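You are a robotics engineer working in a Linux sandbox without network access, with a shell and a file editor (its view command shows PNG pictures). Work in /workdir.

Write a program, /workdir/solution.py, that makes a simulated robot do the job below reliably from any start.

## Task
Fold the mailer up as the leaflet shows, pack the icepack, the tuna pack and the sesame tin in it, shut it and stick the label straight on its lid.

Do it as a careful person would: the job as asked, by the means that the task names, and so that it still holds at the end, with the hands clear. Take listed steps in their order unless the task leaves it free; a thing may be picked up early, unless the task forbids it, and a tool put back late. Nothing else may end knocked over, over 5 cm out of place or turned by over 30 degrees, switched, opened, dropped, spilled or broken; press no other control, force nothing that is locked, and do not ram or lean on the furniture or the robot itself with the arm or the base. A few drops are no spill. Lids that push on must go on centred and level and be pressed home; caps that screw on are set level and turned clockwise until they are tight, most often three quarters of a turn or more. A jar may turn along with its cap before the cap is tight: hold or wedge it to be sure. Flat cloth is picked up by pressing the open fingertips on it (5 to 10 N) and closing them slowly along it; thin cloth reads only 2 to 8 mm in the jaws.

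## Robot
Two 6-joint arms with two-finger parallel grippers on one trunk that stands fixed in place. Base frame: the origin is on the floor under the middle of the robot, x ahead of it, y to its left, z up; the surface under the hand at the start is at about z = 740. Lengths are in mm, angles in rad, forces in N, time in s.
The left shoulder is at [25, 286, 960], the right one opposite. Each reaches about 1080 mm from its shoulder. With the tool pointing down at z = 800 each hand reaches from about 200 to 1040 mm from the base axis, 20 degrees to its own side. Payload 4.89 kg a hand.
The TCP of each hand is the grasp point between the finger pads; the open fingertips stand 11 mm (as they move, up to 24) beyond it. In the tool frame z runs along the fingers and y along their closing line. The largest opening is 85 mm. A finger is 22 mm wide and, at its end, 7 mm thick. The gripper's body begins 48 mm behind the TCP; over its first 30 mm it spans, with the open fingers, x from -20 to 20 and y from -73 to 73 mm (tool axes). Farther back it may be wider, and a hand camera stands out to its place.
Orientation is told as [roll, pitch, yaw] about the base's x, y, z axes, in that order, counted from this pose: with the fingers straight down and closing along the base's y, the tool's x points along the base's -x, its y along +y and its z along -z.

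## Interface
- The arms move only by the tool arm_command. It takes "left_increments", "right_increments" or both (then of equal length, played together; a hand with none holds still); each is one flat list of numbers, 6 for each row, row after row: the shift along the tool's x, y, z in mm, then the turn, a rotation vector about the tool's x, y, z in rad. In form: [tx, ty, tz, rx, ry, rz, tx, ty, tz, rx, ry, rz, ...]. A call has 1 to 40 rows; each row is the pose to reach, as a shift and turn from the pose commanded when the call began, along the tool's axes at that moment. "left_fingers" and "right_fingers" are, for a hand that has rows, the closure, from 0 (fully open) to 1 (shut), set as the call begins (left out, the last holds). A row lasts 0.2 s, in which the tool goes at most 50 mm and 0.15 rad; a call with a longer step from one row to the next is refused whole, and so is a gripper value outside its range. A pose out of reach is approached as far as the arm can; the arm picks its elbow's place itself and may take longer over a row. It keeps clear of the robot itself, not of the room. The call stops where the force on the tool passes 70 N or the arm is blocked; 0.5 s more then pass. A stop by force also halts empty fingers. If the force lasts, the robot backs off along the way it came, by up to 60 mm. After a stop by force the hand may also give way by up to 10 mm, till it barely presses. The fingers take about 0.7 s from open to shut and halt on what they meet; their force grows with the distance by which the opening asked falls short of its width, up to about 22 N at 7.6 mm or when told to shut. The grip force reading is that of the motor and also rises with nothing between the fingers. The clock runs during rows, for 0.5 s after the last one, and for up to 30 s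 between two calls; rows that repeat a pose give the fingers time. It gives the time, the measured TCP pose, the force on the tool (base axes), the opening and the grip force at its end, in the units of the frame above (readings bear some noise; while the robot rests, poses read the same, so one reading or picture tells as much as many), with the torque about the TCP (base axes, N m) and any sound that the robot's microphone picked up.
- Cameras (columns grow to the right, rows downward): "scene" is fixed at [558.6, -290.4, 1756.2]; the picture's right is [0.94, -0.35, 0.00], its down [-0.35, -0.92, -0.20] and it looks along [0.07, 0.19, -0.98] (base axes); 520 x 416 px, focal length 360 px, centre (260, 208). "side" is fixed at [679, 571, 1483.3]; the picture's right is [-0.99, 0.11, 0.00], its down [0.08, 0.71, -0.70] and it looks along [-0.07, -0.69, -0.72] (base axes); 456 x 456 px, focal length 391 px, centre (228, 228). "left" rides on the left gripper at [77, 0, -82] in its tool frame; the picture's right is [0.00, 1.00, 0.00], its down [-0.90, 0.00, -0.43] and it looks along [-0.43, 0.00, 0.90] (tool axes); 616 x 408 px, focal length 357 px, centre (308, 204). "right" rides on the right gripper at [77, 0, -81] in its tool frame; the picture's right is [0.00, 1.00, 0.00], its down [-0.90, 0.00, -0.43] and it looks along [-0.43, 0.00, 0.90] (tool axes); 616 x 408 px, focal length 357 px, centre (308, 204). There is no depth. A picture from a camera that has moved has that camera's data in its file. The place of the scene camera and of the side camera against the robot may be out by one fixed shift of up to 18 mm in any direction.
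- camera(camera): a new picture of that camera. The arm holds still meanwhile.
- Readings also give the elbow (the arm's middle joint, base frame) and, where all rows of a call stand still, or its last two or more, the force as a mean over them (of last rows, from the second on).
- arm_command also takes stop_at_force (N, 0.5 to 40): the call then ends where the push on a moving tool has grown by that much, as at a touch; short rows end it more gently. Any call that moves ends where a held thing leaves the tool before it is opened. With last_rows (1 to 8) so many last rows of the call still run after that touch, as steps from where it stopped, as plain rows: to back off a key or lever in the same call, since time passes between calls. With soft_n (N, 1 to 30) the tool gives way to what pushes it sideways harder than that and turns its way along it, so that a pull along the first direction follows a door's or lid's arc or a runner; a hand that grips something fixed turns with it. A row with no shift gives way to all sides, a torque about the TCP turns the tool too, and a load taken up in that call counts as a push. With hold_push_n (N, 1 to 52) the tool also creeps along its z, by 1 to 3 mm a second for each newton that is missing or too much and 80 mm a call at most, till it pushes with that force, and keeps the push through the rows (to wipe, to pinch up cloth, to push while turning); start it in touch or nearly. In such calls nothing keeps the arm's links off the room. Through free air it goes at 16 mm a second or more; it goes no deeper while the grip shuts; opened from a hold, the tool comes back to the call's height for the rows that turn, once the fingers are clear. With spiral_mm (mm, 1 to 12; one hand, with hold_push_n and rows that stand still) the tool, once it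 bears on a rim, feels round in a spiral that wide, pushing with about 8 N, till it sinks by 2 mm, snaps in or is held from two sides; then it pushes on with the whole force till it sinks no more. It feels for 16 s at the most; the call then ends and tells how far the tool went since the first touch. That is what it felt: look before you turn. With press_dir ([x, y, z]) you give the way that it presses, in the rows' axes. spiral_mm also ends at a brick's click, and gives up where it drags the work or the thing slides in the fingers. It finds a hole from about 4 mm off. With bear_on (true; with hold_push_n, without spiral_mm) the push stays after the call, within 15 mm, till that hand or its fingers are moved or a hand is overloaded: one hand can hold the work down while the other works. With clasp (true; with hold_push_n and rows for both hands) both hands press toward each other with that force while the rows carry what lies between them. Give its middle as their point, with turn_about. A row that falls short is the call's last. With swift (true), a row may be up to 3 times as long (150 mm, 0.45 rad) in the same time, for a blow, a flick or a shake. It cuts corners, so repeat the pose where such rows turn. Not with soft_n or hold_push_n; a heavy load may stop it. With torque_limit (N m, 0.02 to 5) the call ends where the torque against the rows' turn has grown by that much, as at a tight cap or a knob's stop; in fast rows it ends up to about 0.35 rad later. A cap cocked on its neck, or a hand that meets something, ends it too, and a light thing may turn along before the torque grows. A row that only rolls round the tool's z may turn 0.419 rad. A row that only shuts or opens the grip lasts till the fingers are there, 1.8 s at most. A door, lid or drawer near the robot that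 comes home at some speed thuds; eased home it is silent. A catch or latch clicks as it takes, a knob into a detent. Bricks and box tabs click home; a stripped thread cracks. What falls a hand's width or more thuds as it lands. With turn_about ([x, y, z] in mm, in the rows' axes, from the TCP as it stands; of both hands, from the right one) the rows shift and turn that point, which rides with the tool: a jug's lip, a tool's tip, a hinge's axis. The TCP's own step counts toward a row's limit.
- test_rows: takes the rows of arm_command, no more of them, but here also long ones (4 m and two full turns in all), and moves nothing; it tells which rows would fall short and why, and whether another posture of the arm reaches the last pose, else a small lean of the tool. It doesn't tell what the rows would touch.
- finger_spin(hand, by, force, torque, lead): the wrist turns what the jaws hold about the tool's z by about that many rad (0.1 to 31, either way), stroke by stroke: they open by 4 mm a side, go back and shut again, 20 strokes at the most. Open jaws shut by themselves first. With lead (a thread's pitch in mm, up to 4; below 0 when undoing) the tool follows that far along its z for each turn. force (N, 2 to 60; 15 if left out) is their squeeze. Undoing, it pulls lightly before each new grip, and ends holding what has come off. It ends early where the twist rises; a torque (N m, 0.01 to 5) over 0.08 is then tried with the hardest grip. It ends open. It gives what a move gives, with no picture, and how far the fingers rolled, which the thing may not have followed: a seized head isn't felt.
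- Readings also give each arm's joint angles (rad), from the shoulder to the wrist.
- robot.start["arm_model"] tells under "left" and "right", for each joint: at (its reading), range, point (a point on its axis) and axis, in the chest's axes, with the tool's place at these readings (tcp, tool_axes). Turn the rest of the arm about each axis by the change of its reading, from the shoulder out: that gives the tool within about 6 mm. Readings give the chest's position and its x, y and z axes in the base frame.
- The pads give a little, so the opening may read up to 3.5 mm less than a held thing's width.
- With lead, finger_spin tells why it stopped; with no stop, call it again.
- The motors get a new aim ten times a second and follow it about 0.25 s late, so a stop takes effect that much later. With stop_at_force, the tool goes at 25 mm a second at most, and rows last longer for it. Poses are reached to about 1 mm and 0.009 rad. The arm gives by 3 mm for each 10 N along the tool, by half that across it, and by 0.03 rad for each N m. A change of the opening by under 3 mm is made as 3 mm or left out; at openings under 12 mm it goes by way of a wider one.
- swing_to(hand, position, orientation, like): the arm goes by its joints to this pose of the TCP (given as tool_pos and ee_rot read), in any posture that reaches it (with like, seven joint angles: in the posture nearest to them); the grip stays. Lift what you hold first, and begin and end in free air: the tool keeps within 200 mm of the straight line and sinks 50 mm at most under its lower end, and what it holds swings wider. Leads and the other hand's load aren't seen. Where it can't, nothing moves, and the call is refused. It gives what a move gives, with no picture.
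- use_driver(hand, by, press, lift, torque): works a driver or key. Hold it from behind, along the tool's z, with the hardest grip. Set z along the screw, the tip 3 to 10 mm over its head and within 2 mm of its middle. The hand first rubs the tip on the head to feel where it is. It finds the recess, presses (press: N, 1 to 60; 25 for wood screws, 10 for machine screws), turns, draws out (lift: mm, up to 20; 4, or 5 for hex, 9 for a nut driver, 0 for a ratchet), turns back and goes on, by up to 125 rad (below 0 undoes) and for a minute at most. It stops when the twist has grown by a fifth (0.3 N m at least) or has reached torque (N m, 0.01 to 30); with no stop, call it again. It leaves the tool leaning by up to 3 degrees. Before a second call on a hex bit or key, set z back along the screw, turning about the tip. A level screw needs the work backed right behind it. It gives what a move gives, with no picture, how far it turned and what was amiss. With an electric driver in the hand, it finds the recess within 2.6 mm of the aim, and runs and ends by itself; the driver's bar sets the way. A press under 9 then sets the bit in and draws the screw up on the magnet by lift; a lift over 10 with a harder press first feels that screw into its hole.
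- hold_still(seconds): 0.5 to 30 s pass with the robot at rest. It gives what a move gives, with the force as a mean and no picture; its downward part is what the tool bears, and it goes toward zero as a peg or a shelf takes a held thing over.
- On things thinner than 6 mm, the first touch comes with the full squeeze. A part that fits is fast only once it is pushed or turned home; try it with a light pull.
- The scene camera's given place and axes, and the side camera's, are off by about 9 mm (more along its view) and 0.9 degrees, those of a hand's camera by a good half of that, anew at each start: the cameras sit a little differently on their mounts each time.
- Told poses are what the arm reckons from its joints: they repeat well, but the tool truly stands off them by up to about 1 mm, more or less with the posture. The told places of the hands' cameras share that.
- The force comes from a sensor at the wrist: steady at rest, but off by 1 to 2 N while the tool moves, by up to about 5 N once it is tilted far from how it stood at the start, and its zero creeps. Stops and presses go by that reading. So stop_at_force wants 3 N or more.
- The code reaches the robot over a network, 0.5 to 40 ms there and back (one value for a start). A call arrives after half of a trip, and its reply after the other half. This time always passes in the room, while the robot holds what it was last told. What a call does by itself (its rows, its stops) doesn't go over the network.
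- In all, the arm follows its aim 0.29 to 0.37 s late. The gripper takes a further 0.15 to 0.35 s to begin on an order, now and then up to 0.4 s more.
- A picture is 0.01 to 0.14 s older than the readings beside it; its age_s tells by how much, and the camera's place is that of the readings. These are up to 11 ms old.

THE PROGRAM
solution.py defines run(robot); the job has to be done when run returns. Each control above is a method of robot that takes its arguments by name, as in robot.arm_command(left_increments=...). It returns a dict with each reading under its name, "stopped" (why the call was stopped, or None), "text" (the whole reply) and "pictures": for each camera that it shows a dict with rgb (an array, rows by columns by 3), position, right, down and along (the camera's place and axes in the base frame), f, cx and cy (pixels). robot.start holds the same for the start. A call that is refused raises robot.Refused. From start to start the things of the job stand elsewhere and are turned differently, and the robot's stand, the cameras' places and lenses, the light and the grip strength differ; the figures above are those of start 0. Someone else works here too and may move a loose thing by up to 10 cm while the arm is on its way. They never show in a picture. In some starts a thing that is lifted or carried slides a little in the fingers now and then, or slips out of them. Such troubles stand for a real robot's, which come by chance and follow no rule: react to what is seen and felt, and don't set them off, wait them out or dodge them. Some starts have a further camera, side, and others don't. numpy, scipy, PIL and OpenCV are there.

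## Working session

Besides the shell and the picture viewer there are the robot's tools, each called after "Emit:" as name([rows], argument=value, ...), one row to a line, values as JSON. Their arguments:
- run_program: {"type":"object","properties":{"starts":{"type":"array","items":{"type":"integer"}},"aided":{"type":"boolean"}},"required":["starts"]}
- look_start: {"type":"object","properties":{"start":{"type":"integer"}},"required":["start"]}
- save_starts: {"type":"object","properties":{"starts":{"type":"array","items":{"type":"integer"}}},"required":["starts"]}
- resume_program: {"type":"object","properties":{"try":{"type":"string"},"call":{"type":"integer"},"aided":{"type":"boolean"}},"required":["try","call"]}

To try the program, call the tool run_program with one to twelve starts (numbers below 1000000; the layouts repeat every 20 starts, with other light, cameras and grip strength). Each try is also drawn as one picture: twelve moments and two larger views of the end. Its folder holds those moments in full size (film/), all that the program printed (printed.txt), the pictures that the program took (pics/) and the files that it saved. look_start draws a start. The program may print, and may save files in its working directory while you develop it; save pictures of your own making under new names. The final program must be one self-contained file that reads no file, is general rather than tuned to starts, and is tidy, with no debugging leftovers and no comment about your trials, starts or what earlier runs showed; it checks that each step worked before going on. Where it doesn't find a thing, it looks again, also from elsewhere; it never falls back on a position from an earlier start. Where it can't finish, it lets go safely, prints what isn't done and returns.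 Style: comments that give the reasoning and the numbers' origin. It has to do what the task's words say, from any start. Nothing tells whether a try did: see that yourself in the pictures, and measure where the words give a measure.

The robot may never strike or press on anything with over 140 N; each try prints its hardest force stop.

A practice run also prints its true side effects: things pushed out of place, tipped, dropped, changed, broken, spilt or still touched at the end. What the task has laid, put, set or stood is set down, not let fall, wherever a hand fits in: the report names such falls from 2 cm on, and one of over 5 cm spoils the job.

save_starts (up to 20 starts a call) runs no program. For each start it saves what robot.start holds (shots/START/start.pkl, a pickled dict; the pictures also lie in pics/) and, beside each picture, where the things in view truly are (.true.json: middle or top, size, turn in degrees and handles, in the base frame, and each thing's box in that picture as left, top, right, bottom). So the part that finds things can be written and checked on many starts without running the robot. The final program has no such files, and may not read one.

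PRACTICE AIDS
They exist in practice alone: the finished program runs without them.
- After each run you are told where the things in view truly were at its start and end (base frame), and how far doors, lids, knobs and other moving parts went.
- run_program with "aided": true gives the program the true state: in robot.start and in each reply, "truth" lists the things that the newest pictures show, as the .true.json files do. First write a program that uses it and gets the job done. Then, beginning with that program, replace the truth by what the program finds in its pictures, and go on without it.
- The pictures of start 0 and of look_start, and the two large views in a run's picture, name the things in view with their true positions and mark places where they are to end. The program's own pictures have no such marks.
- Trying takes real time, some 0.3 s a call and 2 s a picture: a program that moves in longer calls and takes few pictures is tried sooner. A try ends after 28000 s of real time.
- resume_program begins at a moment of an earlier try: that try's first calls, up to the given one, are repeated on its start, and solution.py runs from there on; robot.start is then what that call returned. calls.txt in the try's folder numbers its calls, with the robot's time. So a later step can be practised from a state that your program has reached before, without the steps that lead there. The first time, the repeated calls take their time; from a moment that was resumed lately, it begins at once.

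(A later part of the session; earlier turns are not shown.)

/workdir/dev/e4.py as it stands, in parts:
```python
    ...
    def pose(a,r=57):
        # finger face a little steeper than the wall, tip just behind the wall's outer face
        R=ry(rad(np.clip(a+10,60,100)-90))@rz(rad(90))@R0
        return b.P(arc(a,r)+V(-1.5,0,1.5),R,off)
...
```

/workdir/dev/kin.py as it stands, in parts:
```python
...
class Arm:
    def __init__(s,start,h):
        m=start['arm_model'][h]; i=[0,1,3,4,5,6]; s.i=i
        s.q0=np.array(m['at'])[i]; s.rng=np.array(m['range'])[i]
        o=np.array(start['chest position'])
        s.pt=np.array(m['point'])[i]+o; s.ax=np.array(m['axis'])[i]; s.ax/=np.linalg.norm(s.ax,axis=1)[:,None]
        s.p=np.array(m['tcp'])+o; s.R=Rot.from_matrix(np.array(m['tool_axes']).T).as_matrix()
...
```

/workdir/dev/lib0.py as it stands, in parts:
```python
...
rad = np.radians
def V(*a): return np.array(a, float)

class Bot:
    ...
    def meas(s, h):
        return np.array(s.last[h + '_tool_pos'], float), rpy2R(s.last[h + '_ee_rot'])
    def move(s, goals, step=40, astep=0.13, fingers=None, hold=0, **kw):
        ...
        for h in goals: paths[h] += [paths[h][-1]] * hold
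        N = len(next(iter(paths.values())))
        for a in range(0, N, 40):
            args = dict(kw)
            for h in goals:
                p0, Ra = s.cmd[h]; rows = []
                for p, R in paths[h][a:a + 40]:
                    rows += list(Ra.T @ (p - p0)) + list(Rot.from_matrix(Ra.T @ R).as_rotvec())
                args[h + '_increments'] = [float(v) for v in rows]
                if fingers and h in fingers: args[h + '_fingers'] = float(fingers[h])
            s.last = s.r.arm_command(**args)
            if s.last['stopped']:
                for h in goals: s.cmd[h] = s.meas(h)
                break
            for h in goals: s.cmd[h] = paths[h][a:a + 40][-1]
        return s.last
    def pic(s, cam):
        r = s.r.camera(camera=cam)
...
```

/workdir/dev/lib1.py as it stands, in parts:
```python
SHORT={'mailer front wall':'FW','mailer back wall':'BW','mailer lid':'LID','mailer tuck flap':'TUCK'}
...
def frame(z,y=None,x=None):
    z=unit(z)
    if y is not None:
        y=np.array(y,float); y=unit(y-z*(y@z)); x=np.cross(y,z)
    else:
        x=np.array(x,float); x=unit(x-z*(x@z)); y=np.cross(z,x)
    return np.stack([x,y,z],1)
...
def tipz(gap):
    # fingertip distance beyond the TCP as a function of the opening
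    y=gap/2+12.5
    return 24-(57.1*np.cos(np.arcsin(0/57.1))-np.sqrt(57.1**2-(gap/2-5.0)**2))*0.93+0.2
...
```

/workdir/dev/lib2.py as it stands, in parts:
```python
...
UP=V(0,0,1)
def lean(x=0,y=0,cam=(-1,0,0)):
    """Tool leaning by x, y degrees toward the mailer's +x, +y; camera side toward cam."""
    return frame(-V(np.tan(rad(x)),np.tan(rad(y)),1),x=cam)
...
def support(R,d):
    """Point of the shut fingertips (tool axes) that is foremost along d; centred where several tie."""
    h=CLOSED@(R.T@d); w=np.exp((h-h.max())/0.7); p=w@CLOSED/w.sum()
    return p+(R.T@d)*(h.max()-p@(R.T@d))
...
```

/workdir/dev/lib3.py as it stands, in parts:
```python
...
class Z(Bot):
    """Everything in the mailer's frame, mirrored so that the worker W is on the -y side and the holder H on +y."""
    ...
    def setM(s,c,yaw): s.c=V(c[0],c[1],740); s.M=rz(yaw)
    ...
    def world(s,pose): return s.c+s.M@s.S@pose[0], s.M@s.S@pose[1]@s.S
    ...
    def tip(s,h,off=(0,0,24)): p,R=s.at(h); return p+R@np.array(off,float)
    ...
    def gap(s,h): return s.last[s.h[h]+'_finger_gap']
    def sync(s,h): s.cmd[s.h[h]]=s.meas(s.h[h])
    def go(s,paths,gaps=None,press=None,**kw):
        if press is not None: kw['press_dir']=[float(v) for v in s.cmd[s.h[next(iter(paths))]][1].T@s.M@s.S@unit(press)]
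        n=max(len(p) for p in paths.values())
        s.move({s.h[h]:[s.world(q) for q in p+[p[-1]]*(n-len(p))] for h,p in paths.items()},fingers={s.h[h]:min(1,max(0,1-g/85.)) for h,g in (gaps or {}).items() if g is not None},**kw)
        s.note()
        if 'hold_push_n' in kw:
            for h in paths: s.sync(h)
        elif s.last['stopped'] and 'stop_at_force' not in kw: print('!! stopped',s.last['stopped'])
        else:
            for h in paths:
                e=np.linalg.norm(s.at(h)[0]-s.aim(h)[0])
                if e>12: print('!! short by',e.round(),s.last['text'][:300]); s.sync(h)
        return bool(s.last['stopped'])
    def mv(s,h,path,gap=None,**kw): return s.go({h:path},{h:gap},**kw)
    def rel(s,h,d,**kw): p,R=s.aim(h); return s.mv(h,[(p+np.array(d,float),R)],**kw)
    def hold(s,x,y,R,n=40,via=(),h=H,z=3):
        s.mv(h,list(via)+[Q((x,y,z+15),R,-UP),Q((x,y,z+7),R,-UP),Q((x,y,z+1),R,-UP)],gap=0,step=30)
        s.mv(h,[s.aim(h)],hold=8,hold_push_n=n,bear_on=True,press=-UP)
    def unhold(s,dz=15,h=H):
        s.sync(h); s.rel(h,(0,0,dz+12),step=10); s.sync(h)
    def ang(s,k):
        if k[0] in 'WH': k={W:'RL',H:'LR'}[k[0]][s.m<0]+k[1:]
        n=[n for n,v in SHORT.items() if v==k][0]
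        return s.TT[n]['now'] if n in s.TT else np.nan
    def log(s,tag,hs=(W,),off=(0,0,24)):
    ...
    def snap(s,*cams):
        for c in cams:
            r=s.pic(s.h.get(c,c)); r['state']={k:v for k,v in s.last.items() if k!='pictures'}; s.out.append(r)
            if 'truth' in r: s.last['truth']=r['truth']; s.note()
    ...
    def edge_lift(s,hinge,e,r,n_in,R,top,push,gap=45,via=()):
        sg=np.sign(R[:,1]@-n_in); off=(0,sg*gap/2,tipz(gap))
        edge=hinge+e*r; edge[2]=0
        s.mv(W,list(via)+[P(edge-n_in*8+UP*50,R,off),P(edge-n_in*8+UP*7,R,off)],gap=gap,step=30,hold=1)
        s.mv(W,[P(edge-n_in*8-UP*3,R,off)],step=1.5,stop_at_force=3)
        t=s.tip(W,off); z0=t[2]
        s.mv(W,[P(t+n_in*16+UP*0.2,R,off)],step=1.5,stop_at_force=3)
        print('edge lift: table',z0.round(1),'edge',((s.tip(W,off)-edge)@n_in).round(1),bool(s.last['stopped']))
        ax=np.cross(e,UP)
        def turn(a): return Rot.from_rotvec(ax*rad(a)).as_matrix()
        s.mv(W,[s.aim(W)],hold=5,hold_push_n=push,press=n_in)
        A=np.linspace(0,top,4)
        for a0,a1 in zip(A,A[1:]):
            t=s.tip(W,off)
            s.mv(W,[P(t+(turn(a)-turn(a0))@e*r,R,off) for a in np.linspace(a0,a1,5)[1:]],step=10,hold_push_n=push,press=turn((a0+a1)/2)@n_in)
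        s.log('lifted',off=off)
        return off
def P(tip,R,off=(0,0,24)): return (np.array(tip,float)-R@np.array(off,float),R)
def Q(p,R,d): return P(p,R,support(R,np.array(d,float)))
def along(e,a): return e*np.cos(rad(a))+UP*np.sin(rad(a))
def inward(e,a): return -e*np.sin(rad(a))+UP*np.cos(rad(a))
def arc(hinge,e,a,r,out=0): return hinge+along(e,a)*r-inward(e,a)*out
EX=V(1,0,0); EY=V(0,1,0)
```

Emit:
resume_program(try="runs/017_start3", call=23, aided=true)

```text
start 3: the program ran to its end; ended at 126 s after 37 calls; force stops 1, the hardest at 73 N; side effects: kit box is still touched; picture: runs/018_start3/film.png
truly, at the start (base frame, mm): mailer middle [530.0, -29.0, 741.0], turned -93.0 degrees; icepack middle [795.0, 201.0, 752.0], turned -140.0 degrees; mailer inside top [534.0, -29.0, 743.0], turned -93.0 degrees; tuna pack middle [689.0, 328.0, 752.0], turned -140.0 degrees; sesame tin middle [742.0, 265.0, 752.0], turned -140.0 degrees; label middle [595.0, -463.0, 815.0], turned -75.0 degrees; mailer right back ear middle [609.0, -141.0, 741.0], turned to 0.0 degrees (shut 90.0, open 0.0); mailer right inner wall middle [520.0, -228.0, 741.0], turned to -0.0 degrees (shut 90.0, open 0.0); mailer right wall top middle [521.0, -191.0, 741.0], turned to -0.0 degrees (shut 90.0, open 0.0); mailer right lid wing middle [695.0, -141.0, 741.0], turned to 0.0 degrees (shut 90.0, open 0.0); mailer right outer wall middle [523.0, -153.0, 741.0], turned to -0.0 degrees (shut 90.0, open 0.0); goods tray middle [742.0, 265.0, 744.0], turned -140.0 degrees; label feeder middle [653.0, -447.0, 777.0], turned -75.0 degrees; mailer back wall middle [616.0, -34.0, 741.0], turned to -0.0 degrees (shut 90.0, open 0.0); mailer right front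 ear middle [439.0, -132.0, 741.0], turned to -0.0 degrees (shut 90.0, open 0.0); mailer lid middle [701.0, -38.0, 741.0], turned to -0.0 degrees (shut 90.0, open 0.0)
truly, at the end (base frame, mm): mailer middle [529.0, -2.0, 741.0], turned -91.0 degrees; icepack middle [795.0, 201.0, 752.0], turned -140.0 degrees; mailer inside top [533.0, -2.0, 743.0], turned -91.0 degrees; tuna pack middle [689.0, 328.0, 752.0], turned -140.0 degrees; sesame tin middle [742.0, 265.0, 752.0], turned -140.0 degrees; label middle [595.0, -463.0, 815.0], turned -75.0 degrees; mailer left outer wall middle [531.0, 122.0, 742.0], turned to 0.0 degrees (shut 90.0, open 0.0); mailer front wall middle [476.0, -1.0, 776.0], turned to 86.4 degrees (shut 90.0, open 0.0); mailer back wall middle [597.0, -3.0, 772.0], turned to 61.8 degrees (shut 90.0, open 0.0); mailer left front ear middle [470.0, 106.0, 775.0], turned to -17.7 degrees (shut 90.0, open 0.0); mailer left back ear middle [600.0, 105.0, 770.0], turned to -6.8 degrees (shut 90.0, open 0.0); mailer right inner wall middle [527.0, -201.0, 742.0], turned to -0.0 degrees (shut 90.0, open 0.0); mailer right wall top middle [528.0, -164.0, 742.0], turned to 0.0 degrees (shut 90.0, open 0.0); mailer left wall top middle [531.0, 160.0, 742.0], turned to 0.7 degrees (shut 90.0, open 0.0); mailer right front ear middle [468.0, -108.0, 775.0], turned to -17.6 degrees (shut 90.0, open 0.0); mailer right outer wall middle [528.0, -125.0, 741.0], turned to -0.0 degrees (shut 90.0, open 0.0)
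truly, parts that move: mailer right back ear turns from 90 (shut) to 0 (open) degrees: 0 at the start, -26.4 to 0 on the way, -8.8 at the end; mailer right inner wall turns from 90 (shut) to 0 (open) degrees: -0 at the start, -0 to -0 on the way, -0 at the end; mailer right wall top turns from 90 (shut) to 0 (open) degrees: -0 at the start, -0 to -0 on the way, 0 at the end; mailer right lid wing turns from 90 (shut) to 0 (open) degrees: 0 at the start, 0 to 6.3 on the way, 0.9 at the end; mailer right outer wall turns from 90 (shut) to 0 (open) degrees: -0 at the start, -0 to -0 on the way, -0 at the end; mailer back wall turns from 90 (shut) to 0 (open) degrees: -0 at the start, -0 to 148.6 on the way, 61.8 at the end; mailer right front ear turns from 90 (shut) to 0 (open) degrees: -0 at the start, -40.8 to -0 on the way, -17.6 at the end; mailer lid turns from 90 (shut) to 0 (open) degrees: -0 at the start, -2 to 12.3 on the way, 1.2 at the end
edge lift: table 0.6 edge -4.6 True
[lifted] t=68 |W [-99.4 38.7 44.6] F[-9.5 -3.6 4. ] g48.4 |M[6. 1. 2.] -92 t0 FW=39 BW=82 Lbe=-10 Ltop=2
[free] t=69 |W [-106. 40.2 52.5] F[1.1 -0.2 0. ] g46.7 |M[6. 1. 2.] -92 t0 FW=14 BW=82 Lbe=-10 Ltop=2
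[94] t=75 |W [-46.6 1. 57.5] F[-3.1 1.6 1.4] g47.6 |M[6. 1. 2.] -92 t0 FW=90 BW=82 Lbe=-10 Ltop=2
[140] t=80 |W [-6. 0.9 40.6] F[-1.9 2. 4.7] g24.4 |M[6. 1. 2.] -92 t0 FW=136 BW=82 Lfe=-2 Lbe=-10 Ltop=2 Rfe=-2 Rbe=-10
[152] t=82 |W [-0.9 1.1 34.8] F[-9.1 -0.3 15.1] g24.9 |M[6. 1. 1.] -92 t0 FW=144 BW=82 Lfe=-14 Lbe=-10 Ltop=2 Rfe=-13 Rbe=-10
[160] t=84 |W [1.1 1. 30.5] F[-13.1 -2.2 21.7] g25.5 |M[6. 1. 1.] -92 t0 FW=149 BW=82 Lfe=-26 Lbe=-10 Ltop=2 Rfe=-26 Rbe=-10
[168] t=86 |W [3.6 1.6 21.5] F[-13.8 0.4 17.6] g27.5 |M[13. 2. 1.] -90 t0 FW=152 BW=81 Lfe=-41 Lbe=-10 Rfe=-41 Rbe=-10
!! stopped stopped in row 6 (right hand): the held thing left the tool; the commanded pose is now the measured one
[rel] t=88 STOP(stopped in row 6 (right hand):) |W [-7.5 0.5 41.2] F[0.2 0. 1.8] g33.9 |M[13. 2. 2.] -90 t0 FW=125 BW=81 Lfe=-18 Lbe=-10 Rfe=-18 Rbe=-10
[done] t=89 |W [-6.3 -0. 104.6] F[0.1 0.6 0.2] g24.1 |M[13. 2. 2.] -90 t0 FW=88 BW=81 Lfe=-18 Lbe=-10
!! short by 15.0 clock: 89.9
left_tool_pos: [529.0, 133.9, 774.0]
left_ee_rot: [-0.873, -0.002, -0.05]
left_contact_force: [0.0, 0.0, 1.5]
left_moment: [0.1, 0.05, -0.05]
left_finger_gap: 0.0
left_gripper_force: 32.1
left_joint angles: [-0.07, 0.593, 0.0, 2.201, 2.655, 0.705, -0.187]
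left_elbow: [298.0, 430.0, 1311.
!! stopped stopped in row 7 (right hand): the force on the tool passed its limit at 73 N (the readings are from after the stop); the commanded pose is now the measured one
[90] t=106 |W [19.6 -90.8 14.8] F[-0.3 0.5 0.6] g0.0 |M[-2. 29. 1.] -91 t0 FW=86 BW=62 Lfe=-18 Lbe=-7 Rfe=-18 Rbe=-9
[160] t=108 |W [28.9 -56. 14.8] F[-0.3 0.5 0.6] g0.0 |M[-2. 29. 1.] -91 t0 FW=86 BW=62 Lfe=-18 Lbe=-7 Rfe=-18 Rbe=-9
[ear] t=112 |W [30.8 -172.2 64.4] F[-0.5 1.2 -0.1] g0.0 |M[-2. 29. 1.] -91 t0 FW=86 BW=62 Lfe=-18 Lbe=-7 Rbe=-9
[90] t=120 |W [-18.5 -91.4 14.5] F[-0.7 0.9 0.2] g0.0 |M[-2. 28. 1.] -91 t0 FW=86 BW=62 Lfe=-18 Lbe=-7 Rfe=-18 Rbe=-9
[160] t=122 |W [-28.2 -56.7 14.7] F[0.3 0.6 -0. ] g0.0 |M[-2. 28. 1.] -91 t0 FW=86 BW=62 Lfe=-18 Lbe=-7 Rfe=-18 Rbe=-9
[ear] t=126 |W [-30.1 -172.4 64. ] F[-0.5 1.2 0.2] g0.0 |M[-2. 28. 1.] -91 t0 FW=86 BW=62 Lfe=-18 Lbe=-7 Rfe=-18
[end] t=126 |W [-30.1 -172.4 64. ] F[-0.5 1.2 0.2] g0.0 |M[-2. 28. 1.] -91 t0 FW=86 BW=62 Lfe=-18 Lbe=-7 Rfe=-18
```

View /workdir/runs/018_start3/film.png

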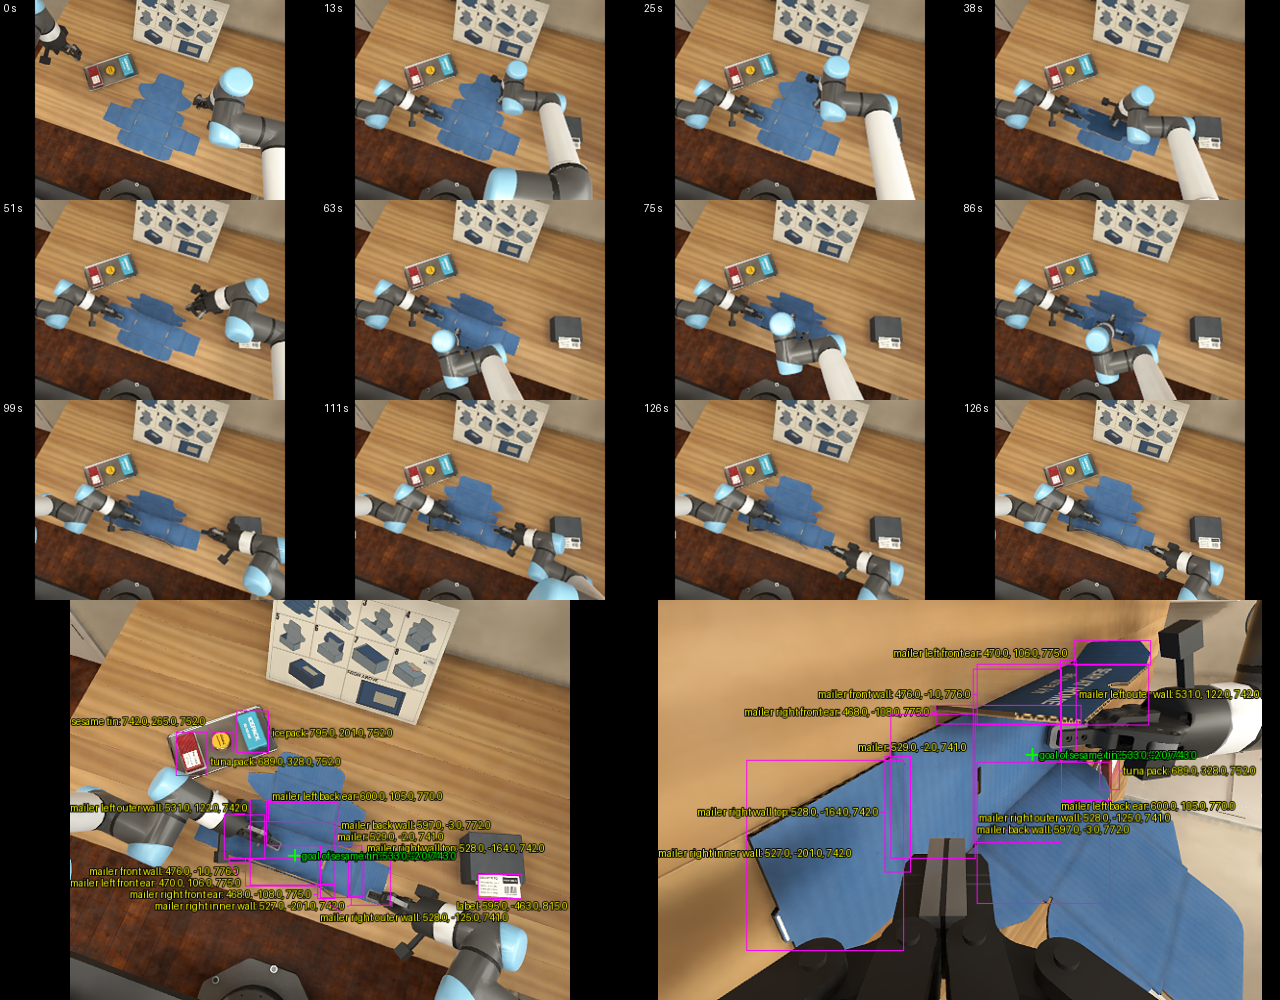

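```bash
cd /workdir; cat > dev/fake.py <<'E'
"""Offline stand-in: fixed base, kinematic grippers, plastic creases. Reports which gripper part touches what."""
import numpy as np, mujoco, pickle, cv2, sys
from scipy.spatial.transform import Rotation as Rot
sys.path.insert(0,'/workdir/dev'); from kin import Arm
R0=np.diag([-1.,1,-1])
def mir(p): return [(x,-y) for x,y in p]
ear=lambda s:[(s*55,86.5),(s*119.5,86.5),(s*119.5,110),(s*104.5,134),(s*55,134)]
wing=[(125,80),(131,97),(141,116),(154,131),(167,139),(194,139),(215,80)]
PAN=[('base',None,None,None,[(-50,-87),(50,-87),(50,87),(-50,87)],0),
('FW','base',(-51.5,0),(0,1,0),[(-122,-86),(-53,-86),(-53,86),(-122,86)],174),
('BW','base',(51.5,0),(0,-1,0),[(53,-86),(120,-86),(120,86),(53,86)],174),
('LID','BW',(121.5,0),(0,-1,0),[(123,-78),(220,-78),(220,78),(123,78)],157),
('TUCK','LID',(221.5,0),(0,-1,0),[(223,-73),(265,-73),(279,-67),(285,-53),(285,53),(279,67),(265,73),(223,73)],146)]
for s,c in((1,'L'),(-1,'R')):
    f=(lambda p:p) if s>0 else mir
    PAN+=[(c+'fe','FW',(0,s*85),(s,0,0),f(ear(-1)),65),(c+'be','BW',(0,s*85),(s,0,0),f(ear(1)),65),
    (c+'out','base',(0,s*88.5),(s,0,0),f([(-53,90),(53,90),(53,156.5),(-53,156.5)]),106),
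    (c+'top',c+'out',(0,s*158),(s,0,0),f([(-50,159.5),(50,159.5),(50,163.5),(-50,163.5)]),100),
    (c+'in',c+'top',(0,s*165),(s,0,0),f([(-49.5,166.5),(49.5,166.5),(47,232),(-47,232)]),100),
    (c+'wing','LID',(0,s*79),(s,0,0),f(wing),91)]
def hand_boxes(gap):
    """(name, centre, half sizes, rotation) in tool axes."""
    o=[('body',(0,0,-97),(20,37,27),0),('small',(-44,0,-102),(13,15,19),0),('cam',(82,0,-101),(18,15,16),0),('stalk',(50,0,-112),(16,8,5),0)]
    yj=gap/2+7.7; phi=np.arctan2(37,44)-np.arcsin((yj-13.2)/57.5); zj=-77.5+np.sqrt(57.5**2-(yj-13.2)**2); zt=zj+44.5
    for s in(1,-1):
        def bar(n,a,b,hx,hw):
            a=np.array(a);b=np.array(b);m=(a+b)/2;d=b-a
            o.append((n,(0,s*m[0],m[1]),(hx,hw,np.hypot(*d)/2+hw*0.6),-s*np.arctan2(d[0],d[1])))
        o.append(('pad',(0,s*(gap/2+3.25),zt-18.75),(11,3.25,18.75),0)); o.append(('backing',(0,s*(gap/2+9.7),zt-25),(7.5,3.3,18.5),0))
        bar('follower',(yj,zj),(yj+18,zj-6.5),13.5,6); bar('link',(13.2,-77.5),(yj,zj),19.5,6)
        d=(30.6+31.5*np.cos(phi)+3.76*np.sin(phi),-83.5+31.5*np.sin(phi)-3.76*np.cos(phi))
        bar('coupler',d,(yj+18,zj-6.5),13.5,6.5); bar('driver',(30.6,-83.5),d,13.5,8)
    return o
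class Fake:
    fake=True
    class Refused(Exception): pass
    def __init__(s,k=3,c=(530,-29),yaw=0.,extra=''):
        st=pickle.load(open(f'/workdir/shots/{k}/start.pkl','rb')); s.arm={h:Arm(st,h) for h in('left','right')}; s.q={h:s.arm[h].q0.copy() for h in s.arm}
        s.c=np.array([*c,740.]); s.M=Rot.from_euler('z',yaw).as_matrix()
        mesh=''.join(f'<mesh name="{n}" vertex="'+' '.join(f'{x/1e3} {y/1e3} {z}' for x,y in p for z in(0,.003))+'"/>' for n,_,_,_,p,_ in PAN)
        def body(n):
            _,_,h,a,_,L=[p for p in PAN if p[0]==n][0]
            j=f'<joint name="{n}" pos="{h[0]/1e3} {h[1]/1e3} .0015" axis="{a[0]} {a[1]} {a[2]}" damping="{L*2e-5}" armature="2e-5" stiffness="{L*.004}" range="-150 {100 if n[1:] in("top","in") else 185}"/>' if h else ''
            return f'<body name="{n}">{j}<geom name="{n}" type="mesh" mesh="{n}" density="150" contype="1" conaffinity="1" friction=".4"/>'+''.join(body(p[0]) for p in PAN if p[1]==n)+'</body>'
        hands=''
        for h,ct in(('left',2),('right',4)):
            for i,(n,_,hs,_) in enumerate(hand_boxes(0)):
                hands+=f'<body mocap="true" pos="0 0 2"><geom name="{h[0]}.{n}.{i}" type="box" size="{hs[0]/1e3} {hs[1]/1e3} {hs[2]/1e3}" contype="1" conaffinity="0" friction=".4"/></body>'
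            hands+=f'<body mocap="true" pos="0 0 2"><geom name="{h[0]}.cyl" type="cylinder" size=".0385 .07" contype="1" conaffinity="0"/></body>'
        ex=''.join(f'<exclude body1="{a}" body2="{b}"/>' for a,b in [('base',p[0]) for p in PAN if p[1]=='base']+[(c+'out',c+'in') for c in 'LR'])
        s.m=mujoco.MjModel.from_xml_string(f'<mujoco><option timestep=".002" integrator="implicitfast"/><default><geom solref=".005 1"/></default><asset>{mesh}</asset><worldbody><geom name="table" type="plane" size="1 1 1" pos="0 0 -.0002" contype="1" conaffinity="0"/>{hands}{body("base")}{extra}</worldbody><contact>{ex}</contact></mujoco>')
        s.d=mujoco.MjData(s.m); s.J=[s.m.joint(i).name for i in range(s.m.njnt)]; s.L=np.array([[p[5] for p in PAN if p[0]==n][0] for n in s.J])
        s.peak=np.zeros(s.m.njnt); s.lock={}
        s.pose={h:(np.array(st[h+'_tool_pos']),Rot.from_euler('xyz',st[h+'_ee_rot']).as_matrix()@R0) for h in s.arm}; s.gap={h:85. for h in s.arm}
        s.t=0; s.n=0; s.place(); s.st=st; s.start=s.reply(None); s.start['arm_model']=st['arm_model']; s.start['chest position']=st['chest position']; s.shots=[]; s.quiet=False
    def put(s,**a):
        for n,v in a.items():
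            i=s.J.index(n); s.d.qpos[i]=s.m.qpos_spring[i]=np.radians(v); s.peak[i]=abs(np.radians(v/0.62+16))
    def latch(s,*names):
        for n in names: s.put(**{n:90}); s.lock[n]=1
    def place(s):
        k=0
        for h in('left','right'):
            p,R=s.pose[h]; p=s.M.T@(p-s.c); R=s.M.T@R
            for n,c,hs,a in hand_boxes(s.gap[h])+[('cyl',(0,0,-170),0,0)]:
                s.d.mocap_pos[k]=(p+R@np.array(c,float))/1e3; ca,sa=np.cos(a),np.sin(a)
                mujoco.mju_mat2Quat(s.d.mocap_quat[k],(R@np.array([[1,0,0],[0,ca,-sa],[0,sa,ca]])).ravel()); k+=1
    def step(s):
        mujoco.mj_step(s.m,s.d,4); q=s.d.qpos; s.peak=np.maximum(s.peak,abs(q)); y=np.radians(16); sb=np.maximum(y,y+0.38*(s.peak-y))
        s.m.jnt_stiffness[:]=s.L*.0013/sb; s.m.qpos_spring[:]=np.clip(s.m.qpos_spring,q-sb,q+sb)
        for n in s.lock: i=s.J.index(n); s.m.jnt_stiffness[i]=20; s.m.qpos_spring[i]=np.pi/2
        f=np.zeros(6)
        for i,c in enumerate(s.d.contact):
            a,b=s.m.geom(c.geom1).name,s.m.geom(c.geom2).name
            if '.' in b: a,b=b,a
            if '.' in a: k=a[:a.rindex('.')] if a.count('.')>1 else a; s.hit[k+'>'+b]=max(s.hit.get(k+'>'+b,0),-c.dist*1e3)
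    def clear(s):
        n=len(hand_boxes(0))+1; G=[s.m.geom(i) for i in range(s.m.ngeom)]; Lg=[g.id for g in G if g.name[:2]=='l.']; Rg=[g.id for g in G if g.name[:2]=='r.']
        for a in Lg+Rg:
            for b,nm in [(0,'table'),(s.m.geom('base').id,'base')]+([(b,s.m.geom(b).name) for b in Rg] if a in Lg else []):
                d=mujoco.mj_geomDistance(s.m,s.d,a,b,0.01,None)*1e3
                if d<(5 if '.' in nm else 1.5 if 'pad' not in s.m.geom(a).name and 'backing' not in s.m.geom(a).name else -1.5): k=s.m.geom(a).name.rsplit('.',1)[0]+'>'+nm; s.hit[k]=max(s.hit.get(k,-9),-d)
    def reply(s,stop):
        r={'stopped':stop,'text':'','clock':s.t,'pictures':{}}
        for h in s.arm:
            p,R=s.pose[h]; r[h+'_tool_pos']=list(p); r[h+'_ee_rot']=list(Rot.from_matrix(R@R0).as_euler('xyz')); r[h+'_contact_force']=[0,0,0]; r[h+'_finger_gap']=round(s.gap[h],1)
            q=s.q[h]; r[h+'_joint angles']=[q[0],q[1],0,*q[2:]]
        import __main__; N={v:k for k,v in __main__.SHORT.items()}
        r['truth']=[{'name':N[n],'now':np.degrees(s.d.qpos[i])} for i,n in enumerate(s.J)]+[{'name':'mailer','centre':list(s.c+[0,0,1]),'yaw':np.degrees(np.arctan2(s.M[1,0],s.M[0,0]))-90,'tilt':0}]
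        for t in r['truth'][:-1]: t['name']=t['name']
        return r
    def camera(s,camera): return {'truth':s.reply(None)['truth'],'pictures':{}}
    def hold_still(s,seconds): return s.reply(None)
    def arm_command(s,**a):
        s.n+=1; s.hit={}; rows={h:np.reshape(a[h+'_increments'],(-1,6)) for h in s.arm if h+'_increments' in a}; p0=dict(s.pose); stop=None
        want={h:85*(1-a[h+'_fingers']) if h+'_fingers' in a else s.gap[h] for h in s.arm}; prev={h:np.zeros(6) for h in rows}; N=len(next(iter(rows.values())))
        for i in list(range(N))+[N-1]*2:
            for k in range(1,26):
                for h in rows:
                    v=prev[h]+(rows[h][i]-prev[h])*k/25; p,R=p0[h]; s.pose[h]=(p+R@v[:3],R@Rot.from_rotvec(v[3:]).as_matrix()); s.gap[h]+=np.clip(want[h]-s.gap[h],-1,1)
                s.place(); s.step()
                if 'stop_at_force' in a and max([0]+[v for k,v in s.hit.items() if k[0]==h[0]])>0.3: stop='touch'; break
                if 'stop_at_force' in a and s.pose[h][0][2]+s.pose[h][1][2,2]*21.5<741 and rows[h][-1,2]>3: stop='touch'; break
            if stop: break
            s.t+=0.2; s.clear()
            for h in rows:
                prev[h]=rows[h][i]; s.q[h],e=s.arm[h].ik(*s.pose[h],s.q[h])
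                if e>1: s.hit[h[0]+'.REACH']=max(s.hit.get(h[0]+'.REACH',0),e)
        bad={k:round(v,1) for k,v in s.hit.items() if not s.quiet or v>0.6 or not('pad' in k or 'backing' in k)}
        if bad: print('   call',s.n,' '.join(f'{k}:{v}' for k,v in bad.items()))
        return s.reply(stop)
    def draw(s,name='',views=((-150,30),(-90,5),(180,5),(180,89))):
        """Painter's rendering from several sides; azimuth of the eye in the mailer's frame."""
        from scipy.spatial import ConvexHull
        mujoco.mj_forward(s.m,s.d); faces=[]
        for g in range(1,s.m.ngeom):
            G=s.m.geom(g); R=s.d.geom_xmat[g].reshape(3,3); p=s.d.geom_xpos[g]
            if G.type==7: i=G.dataid[0]; v=s.m.mesh_vert[s.m.mesh_vertadr[i]:][:s.m.mesh_vertnum[i]]
            elif G.type==6: v=np.array([(a,b,c) for a in(1,-1) for b in(1,-1) for c in(1,-1)])*G.size
            else: v=np.array([(np.cos(t)*G.size[0],np.sin(t)*G.size[0],z*G.size[1]) for t in np.arange(10)*np.pi/5 for z in(1,-1)])
            v=(v@R.T+p)*1e3; col=(60,60,220) if G.name[:2]=='r.' else (60,170,60) if G.name[:2]=='l.' else (230,170,110)
            H=ConvexHull(v); faces+=[(v[t],e[:3],col) for t,e in zip(H.simplices,H.equations)]
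        ims=[]; S=330; yy,xx=np.mgrid[:S,:S]
        for az,el in views:
            az,el=np.radians([az,el]); e=np.array([np.cos(az)*np.cos(el),np.sin(az)*np.cos(el),np.sin(el)]); r=np.array([-np.sin(az),np.cos(az),0]); u=np.cross(e,r)
            im=np.full((S,S,3),255,np.uint8); zb=np.full((S,S),-1e9)
            for v,n,col in faces:
                if n@e<1e-3: continue
                w=v-(0,0,70); q=np.c_[w@r,-w@u]*0.8+S/2; m=np.zeros((S,S),np.uint8); cv2.fillConvexPoly(m,np.round(q*16).astype(np.int32),1,shift=4); k=m>0
                z=(w[0]@n-(xx[k]-S/2)/0.8*(r@n)+(yy[k]-S/2)/0.8*(u@n))/(n@e); z=np.clip(z,(w@e).min(),(w@e).max()); ok=z>zb[k]; idx=yy[k][ok],xx[k][ok]
                zb[idx]=z[ok]; im[idx]=np.array(col)*(0.65+0.35*(n@np.array([-.35,-.5,.8])))
            ims.append(im)
        im=np.hstack(ims); cv2.putText(im,name,(4,14),0,.5,(0,0,0)); s.shots.append(im); cv2.imwrite('/workdir/tmp/f.png',np.vstack(s.shots[-4:]))
E
cat > dev/off.py <<'E'
import sys; sys.path.insert(0,'/workdir/dev')
for f in ['lib0','lib1','lib2','lib3']+sorted(x[:-3] for x in __import__('os').listdir('/workdir/dev') if x[0]=='s' and x.endswith('.py')): exec(open(f'/workdir/dev/{f}.py').read())
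from fake import Fake
def new(k=3,c=(530,-29),yaw=0,**state):
    r=Fake(k,c,rad(yaw)); r.quiet=True; r.put(**state); b=Z(r); b.setM(c,rad(yaw)); return r,b
def jump(r,b,h,pose,gap=0):
    n=b.h[h]; r.pose[n]=b.cmd[n]=b.world(pose); r.gap[n]=gap; r.place(); r.q[n],_=r.arm[n].ik(*r.pose[n],r.q[n],it=200); b.last=r.reply(None)
exec(sys.stdin.read())
E
time python3 dev/off.py <<'E'
r,b=new(BW=82,FW=87,Rbe=-10,Lbe=-10,Rfe=-18,Lfe=-18)
jump(r,b,H,Q((0,68,3),lean(0,50),-UP)); jump(r,b,W,Q((40,-220,150),lean(0,-50),-UP))
b.snap=lambda *a:r.draw()
ear(b,1); ear(b,-1); r.draw()
E
```

```text
   call 2 r.link>Rbe:0.2 r.coupler>Rwing:1.7 r.driver>Rwing:0.9
[90] t=5 |W [18.5 -90.2 13.9] F[0. 0. 0.] g0.0 |M[0. 0. 1.] -90 t0 FW=87 BW=78 Lfe=-18 Lbe=-10 Rfe=-18 Rbe=90
[160] t=8 |W [28.8 -55. 13.9] F[0. 0. 0.] g0.0 |M[0. 0. 1.] -90 t0 FW=87 BW=72 Lfe=-18 Lbe=-10 Rfe=-18 Rbe=155
[ear] t=11 |W [30.4 -171.3 63.9] F[0. 0. 0.] g0.0 |M[0. 0. 1.] -90 t0 FW=87 BW=81 Lfe=-18 Lbe=-10 Rfe=-18 Rbe=87
   call 7 r.link>Rfe:0.1
[90] t=17 |W [-18.5 -90.2 13.9] F[0. 0. 0.] g0.0 |M[0. 0. 1.] -90 t0 FW=89 BW=81 Lfe=-18 Lbe=-10 Rfe=90 Rbe=87
[160] t=19 |W [-28.8 -55. 13.9] F[0. 0. 0.] g0.0 |M[0. 0. 1.] -90 t0 FW=77 BW=81 Lfe=-18 Lbe=-10 Rfe=157 Rbe=87
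[ear] t=23 |W [-30.4 -171.3 63.9] F[0. 0. 0.] g0.0 |M[0. 0. 1.] -90 t0 FW=87 BW=81 Lfe=-18 Lbe=-10 Rfe=88 Rbe=87
real	0m5.961s
user	0m5.171s
sys	0m0.226s
```

View /workdir/tmp/f.png

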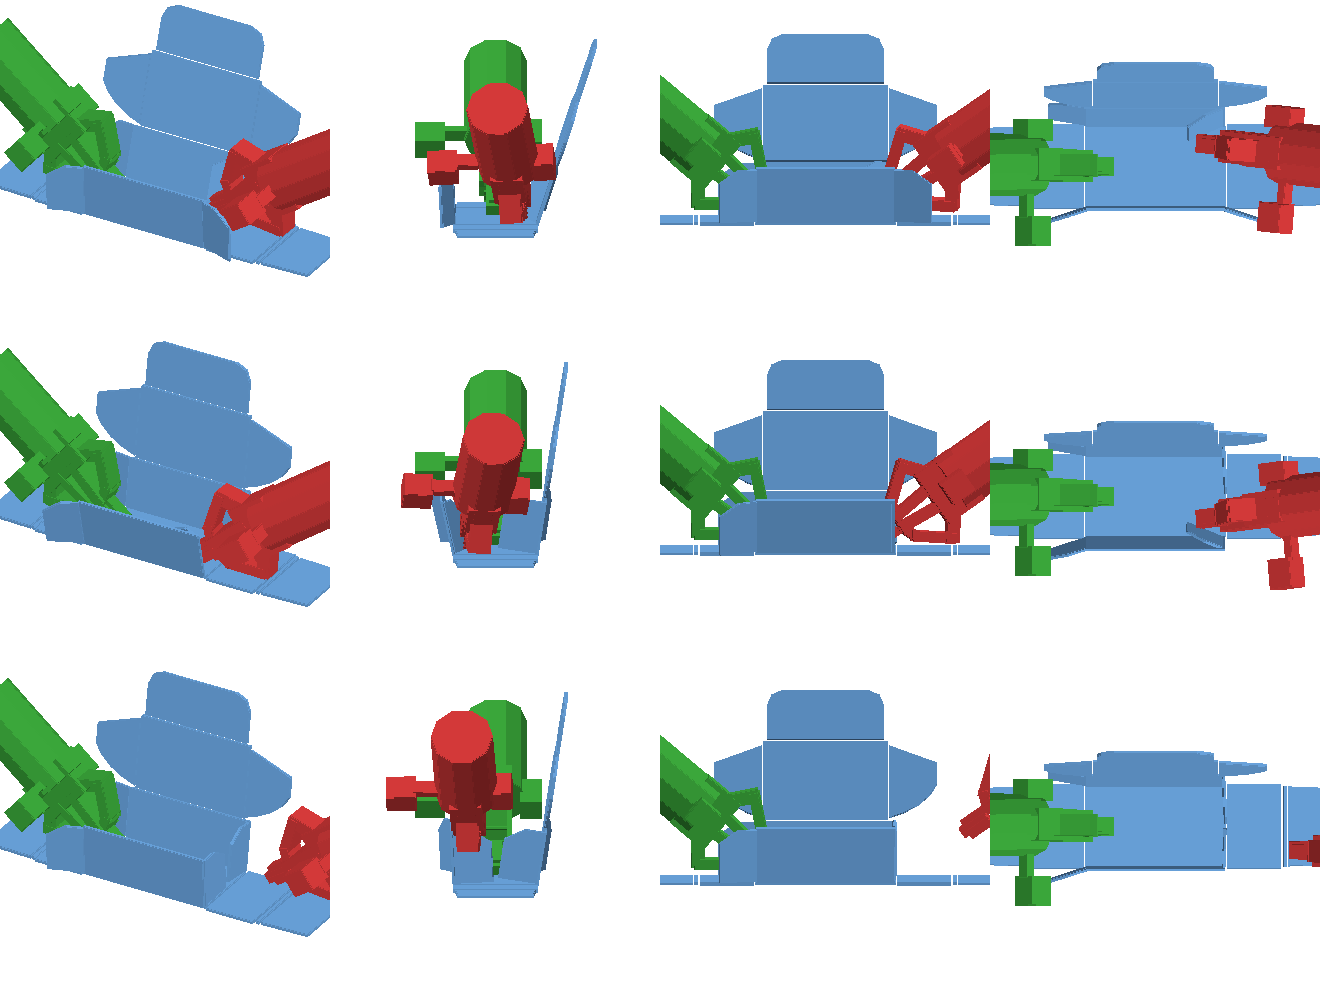

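```bash
cd /workdir; python3 - <<'E'
import re
s=open('dev/lib0.py').read()
s=s.replace("""            if s.last['stopped']:
                for h in goals: s.cmd[h] = s.meas(h)
                break""","""            if s.last['stopped']:
                for h in goals: s.cmd[h] = s.meas(h)
                if 'held thing left' in s.last['stopped'] and not kw.get('stop_at_force'):
                    k = a + int(s.last['stopped'].split('row ')[1].split()[0]); print('(let go, going on)')
                    if k < N: return s.move({h: paths[h][k:] for h in goals}, step=step, astep=astep, **kw)
                break""")
open('dev/lib0.py','w').write(s)
s=open('dev/lib3.py').read()
s=s.replace("""        s.sync(h); s.rel(h,(0,0,dz+12),step=10); s.sync(h)""","""        s.sync(h); s.rel(h,(0,0,dz),step=5); s.sync(h)""").replace("if e>12:","if e>18:").replace("s.last['text'][:300]","s.last['text'][-200:]")
s=s.replace("""        ax=np.cross(e,UP)
""","""        if hasattr(s.r,'fake'):
            s.rel(W,-n_in*10+UP*60); return off
        ax=np.cross(e,UP)
""")
s+='''
def fake(b,**a):
    if hasattr(b.r,'fake'): b.r.put(**{({W:'RL',H:'LR'}[k[0]][b.m<0]+k[1:] if k[0] in 'WH' else k):v for k,v in a.items()})
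'''
open('dev/lib3.py','w').write(s)
E
cat > dev/s2.py <<'E'
def front_wall(b,peak=158):
    e=-EX; y=30; Hn=V(-51.5,y,1.5)
    R=lean(-5,0,(0,-1,0))
    b.go({W:[Q((60,-190,190),lean(0,-15,(-1,1,0)),-UP),Q((-80,-120,170),lean(0,0,(-1,0,0)),-UP)]},{W:47})
    b.hold(29,66,lean(0,50),45)
    off=b.edge_lift(Hn,e,70.5,EX,R,39,12,gap=47)
    b.rel(W,along(e,39)*14,step=7); fake(b,FW=14); b.log('free',off=off)
    def Rp(a): return lean(np.interp(a,(50,85,110),(-30,-5,-5)),0,(0,-1,0))
    def push(a,off,r=56,y=0): return P(arc(V(-51.5,y,1.5),e,a,r,1.5),Rp(a),off)
    b.mv(W,[P((-135,y,30),Rp(0),off),P((-133,y,5),Rp(0),off),P((-112,y,5),Rp(0),off)],step=12)
    b.mv(W,[push(a,off,np.interp(a,(10,40),(60,56)),np.interp(a,(30,80),(y,0))) for a in np.arange(10,111,7)]+[push(a,off) for a in np.arange(101,44,-7)],step=12,hold=1); b.log('back',off=off)
    b.rel(W,(-25,0,0)); 
    def R2(a): return lean(np.interp(a,(60,100,150),(-45,-30,-25)),0,(0,-1,0))
    def over(a): return Q(arc(V(-51.5,0,1.5),e,a,57,1.5)-UP*np.interp(a,(137,146),(0,8)),R2(a),inward(e,max(a,70)))
    b.mv(W,[over(35)],gap=0,hold=2); a=35
    for A in (136,144,152,peak):
        b.mv(W,[over(x) for x in np.linspace(a,A,int((A-a)/5)+2)[1:]],step=8,hold=3); b.log(A); a=A
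    b.snap('side')
    b.mv(W,[over(a) for a in np.arange(peak-6,70,-6)],step=10,hold=1)
    b.rel(W,(-30,0,60)); b.log('done')
def ear(b,sx,peak=162):
    """sx=+1 back ear, -1 front ear, on the worker's side."""
    def ps(t):
        r=np.interp(t,(60,100),(42,34)); z=np.interp(t,(60,100),(22,15)); ly=np.interp(t,(60,100),(-60,-55))
        d=V(-sx*np.sin(rad(t)),-np.cos(rad(t)),0); n=V(sx*np.cos(rad(t)),-np.sin(rad(t)),0)
        R=lean(sx*np.interp(t,(0,90,160),(25,0,-10)),ly,(-1,0,0))
        c=V(sx*52.5,-85,z)+d*r+n*1.5
        s=support(R,-n); tip=R@(V(0,0,22)-s)
        c[2]-=tip[2]
        return P(c,R,s)
    p,R=ps(-40)
    b.mv(W,[(V(p[0]*0.6,p[1]-90,p[2]+70),R),(p+V(0,-45,10),R),(p,R)],gap=0)
    b.mv(W,[ps(t) for t in np.arange(-30,91,10)],step=12,hold=1); b.log('90')
    b.mv(W,[ps(t) for t in np.linspace(100,peak,8)],step=12,hold=3); b.log(peak)
    b.mv(W,[ps(t) for t in np.linspace(peak-10,70,9)],step=12,hold=1)
    b.rel(W,(0,-50,30)); b.log('ear')
E
cat > dev/s3.py <<'E'
def side_raise(b):
    e=-EY; x=-25; Hn=V(x,-88.5,1.5); T=V(x,-83,72)
    R=lean(0,-5)
    off=b.edge_lift(Hn,e,146,EY,R,42,4.5,gap=47,via=[Q((-40,-220,110),R,-UP)])
    b.rel(W,along(e,42)*14,step=7); fake(b,Wout=9); b.log('free',off=off)
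    Ru=lean(0,-30)
    b.mv(W,[P((x,-250,90),Ru,off),P((x,-246,5),Ru,off),P((x,-217,5),Ru,off)],step=15)
    def Rp(a): return lean(np.interp(a,(30,80),(0,-8)),np.interp(a,(30,90),(-30,-15)))
    up=[P(arc(Hn,e,a,128,1.5),Rp(a),off) for a in np.arange(6,91,7)]
    over=[P(arc(T,e,a,55,1.5),Rp(90),off) for a in np.arange(100,151,10)]
    b.mv(W,up,step=20,hold=1); b.log('up',off=off)
    b.mv(W,over,step=12,hold=1); b.log('over',off=off)
    b.mv(W,over[::-1]+up[:5:-1],step=20,hold=1); b.rel(W,(0,-75,0)); b.log('back',off=off)
def side_roll(b,x=-8):
    e=-EY; Hn=V(x,-88.5,1.5); T=V(x,-83,72)
    def ps(p,g,ly):
        R=lean(-8,ly); return P(p,R,(0,g/2,tipz(g)))
    b.mv(W,[ps((x,-230,95),85,-15)],gap=85,hold=1)
    b.mv(W,[ps(arc(Hn,e,a,125,14),85,-15) for a in np.arange(45,91,9)]+[ps(arc(T,e,a,55,np.interp(a,(100,170),(14,2))),85,-15) for a in np.arange(100,191,10)],step=20,hold=1); b.log('190'); b.snap('side')
    for a,r in ((205,54),(220,52),(235,50),(250,48),(262,46)):
        p=arc(V(x,-81.5,71),e,a,r,1.5); ly=np.interp(a,(190,250),(-15,0)); g=(p[1]+90.5)/np.cos(rad(ly))
        b.mv(W,[ps(p,g,ly)],gap=g,step=4,hold=1); b.log(a)
    b.mv(W,[ps((x,-80,26),10,0)],gap=0,hold=4); b.log('pinch'); b.snap('side')
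E
python3 dev/off.py <<'E'
for dx,dy in((0,0),(3,3),(-3,3)):
    r,b=new(BW=82,FW=87,Rbe=-10,Lbe=-10,Rfe=-18,Lfe=-18); b.c+=V(dx,dy,0); b.log=lambda *a,**k:0
    jump(r,b,H,Q((0,68,3),lean(0,50),-UP)); jump(r,b,W,Q((40,-220,150),lean(0,-50),-UP))
    ear(b,1); ear(b,-1); print(dx,dy,b.ang('Rbe'),b.ang('Rfe'))
r,b=new(BW=82); jump(r,b,H,Q((0,156,30),lean(0,50),-UP)); jump(r,b,W,Q((100,-220,190),lean(0,-30,(0,1,0)),-UP))
b.snap=lambda *a:r.draw()
front_wall(b)
r,b=new(BW=89,FW=89,Rbe=88,Rfe=88); b.snap=lambda *a:r.draw()
jump(r,b,H,Q((0,68,3),lean(0,50),-UP)); jump(r,b,W,Q((-40,-220,150),lean(0,-50),-UP))
side_raise(b); side_roll(b)
E
```

```text
0 0 87.89040725917582 88.89460909171659
3 3 92.48657251142019 87.73874744267218
-3 3 86.8640087521748 92.90286356566078
   call 2 l.small>Lwing:0.6 l.cyl>Lwing:0.6
   call 6 r.pad>table:1.5
edge lift: table -0.9 edge -6.5 True
[free] t=14 |W [-149.4 30. 67.9] F[0. 0. 0.] g47.0 |M[0. 0. 1.] -90 t0 BW=81
   call 10 r.pad>FW:1.4
[back] t=21 |W [-92.2 0. 40. ] F[0. 0. 0.] g47.0 |M[0. 0. 1.] -90 t0 FW=57 BW=81
   call 12 r.pad>FW:5.3
   call 13 r.pad>FW:13.4 r.backing>FW:7.0
[136] t=28 |W [-17.4 0. 39.3] F[0. 0. 0.] g0.0 |M[0. 0. 1.] -90 t0 FW=121 BW=81
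   call 14 r.pad>FW:14.4 r.backing>FW:8.1
[144] t=30 |W [-11.8 0. 27.4] F[0. 0. 0.] g0.0 |M[0. 0. 1.] -90 t0 FW=150 BW=81 Lfe=-14 Rfe=-14
   call 15 l.link>Lfe:0.2
[152] t=31 |W [-4.6 0. 20.5] F[0. 0. 0.] g0.0 |M[0. 0. 1.] -90 t0 FW=161 BW=81 Lfe=-73 Rfe=-21
   call 16 l.link>Lfe:0.3
[158] t=33 |W [3.4 0. 17.7] F[0. 0. 0.] g0.0 |M[0. 0. 1.] -90 t0 FW=167 BW=81 Lfe=-87 Rfe=-24
   call 17 l.link>Lfe:0.3 r.pad>FW:1.3
[done] t=37 |W [-104.5 0. 102.7] F[0. 0. 0.] g0.0 |M[0. 0. 1.] -90 t0 FW=93 BW=81 Lfe=-44 Rfe=-5
   call 3 r.pad>table:1.5
edge lift: table -0.9 edge -6.5 True
[free] t=6 |W [-25. -261.4 68.5] F[0. 0. 0.] g47.0 |M[0. 0. 1.] -90 t0 FW=89 BW=89 Rfe=88 Rbe=88
[up] t=12 |W [-25. -90. 129.5] F[0. 0. 0.] g47.0 |M[0. 0. 1.] -90 t0 FW=89 BW=89 Rfe=89 Rbe=89 Rout=84 Rtop=8 Rin=7
[over] t=14 |W [-25. -36.1 100.8] F[0. 0. 0.] g47.0 |M[0. 0. 1.] -90 t0 FW=89 BW=89 Rfe=90 Rbe=90 Rout=90 Rtop=50 Rin=14
   call 9 r.pad>Rin:1.7
   call 10 r.pad>Rin:1.0
[back] t=18 |W [-25. -250.3 95.6] F[0. 0. 0.] g47.0 |M[0. 0. 1.] -90 t0 FW=89 BW=89 Rfe=88 Rbe=88 Rout=45 Rtop=21
[190] t=23 |W [-6.3 -66.2 41.1] F[0. 0. 0.] g85.0 |M[0. 0. 1.] -90 t0 FW=90 BW=90 Rfe=89 Rbe=89 Rout=87 Rtop=88 Rin=15
[205] t=24 |W [-7.3 -60.2 38.8] F[0. 0. 0.] g59.7 |M[0. 0. 1.] -90 t0 FW=90 BW=90 Rfe=89 Rbe=89 Rout=90 Rtop=88 Rin=29
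   call 14 r.pad>Rin:1.1 r.pad>Rout:3.0
[220] t=25 |W [-7.6 -65.2 32.3] F[0. 0. 0.] g50.2 |M[0. 0. 1.] -90 t0 FW=89 BW=89 Rfe=89 Rbe=89 Rout=89 Rtop=77 Rin=55
   call 15 r.pad>Rin:1.3 r.pad>Rout:3.5
[235] t=26 |W [-7.8 -70.9 28.1] F[0. 0. 0.] g39.0 |M[0. 0. 1.] -90 t0 FW=89 BW=89 Rfe=89 Rbe=89 Rout=89 Rtop=80 Rin=66
   call 16 r.pad>Rin:1.2 r.pad>Rout:3.6
[250] t=27 |W [-7.9 -77.1 26. ] F[0. 0. 0.] g26.8 |M[0. 0. 1.] -90 t0 FW=89 BW=89 Rfe=89 Rbe=89 Rout=90 Rtop=85 Rin=76
   call 17 r.pad>Rout:3.0 r.link>Rout:0.4
[262] t=28 |W [-8. -82.1 25.8] F[0. 0. 0.] g16.9 |M[0. 0. 1.] -90 t0 FW=90 BW=90 Rfe=89 Rbe=89 Rout=90 Rtop=88 Rin=84
   call 18 r.pad>Rin:3.5 r.pad>Rout:5.2 r.link>Rout:2.5 r.link>Rin:2.1 r.pad>Rfe:2.0 r.follower>Rin:1.3 r.follower>Rout:0.4 r.link>Rfe:0.7 r.link>Rtop:1.0 r.follower>Rtop:0.5
[pinch] t=29 |W [-8. -85. 26.2] F[0. 0. 0.] g0.0 |M[0. 0. 1.] -90 t0 FW=89 BW=89 Rfe=90 Rbe=90 Rout=92 Rtop=16 Rin=162
```

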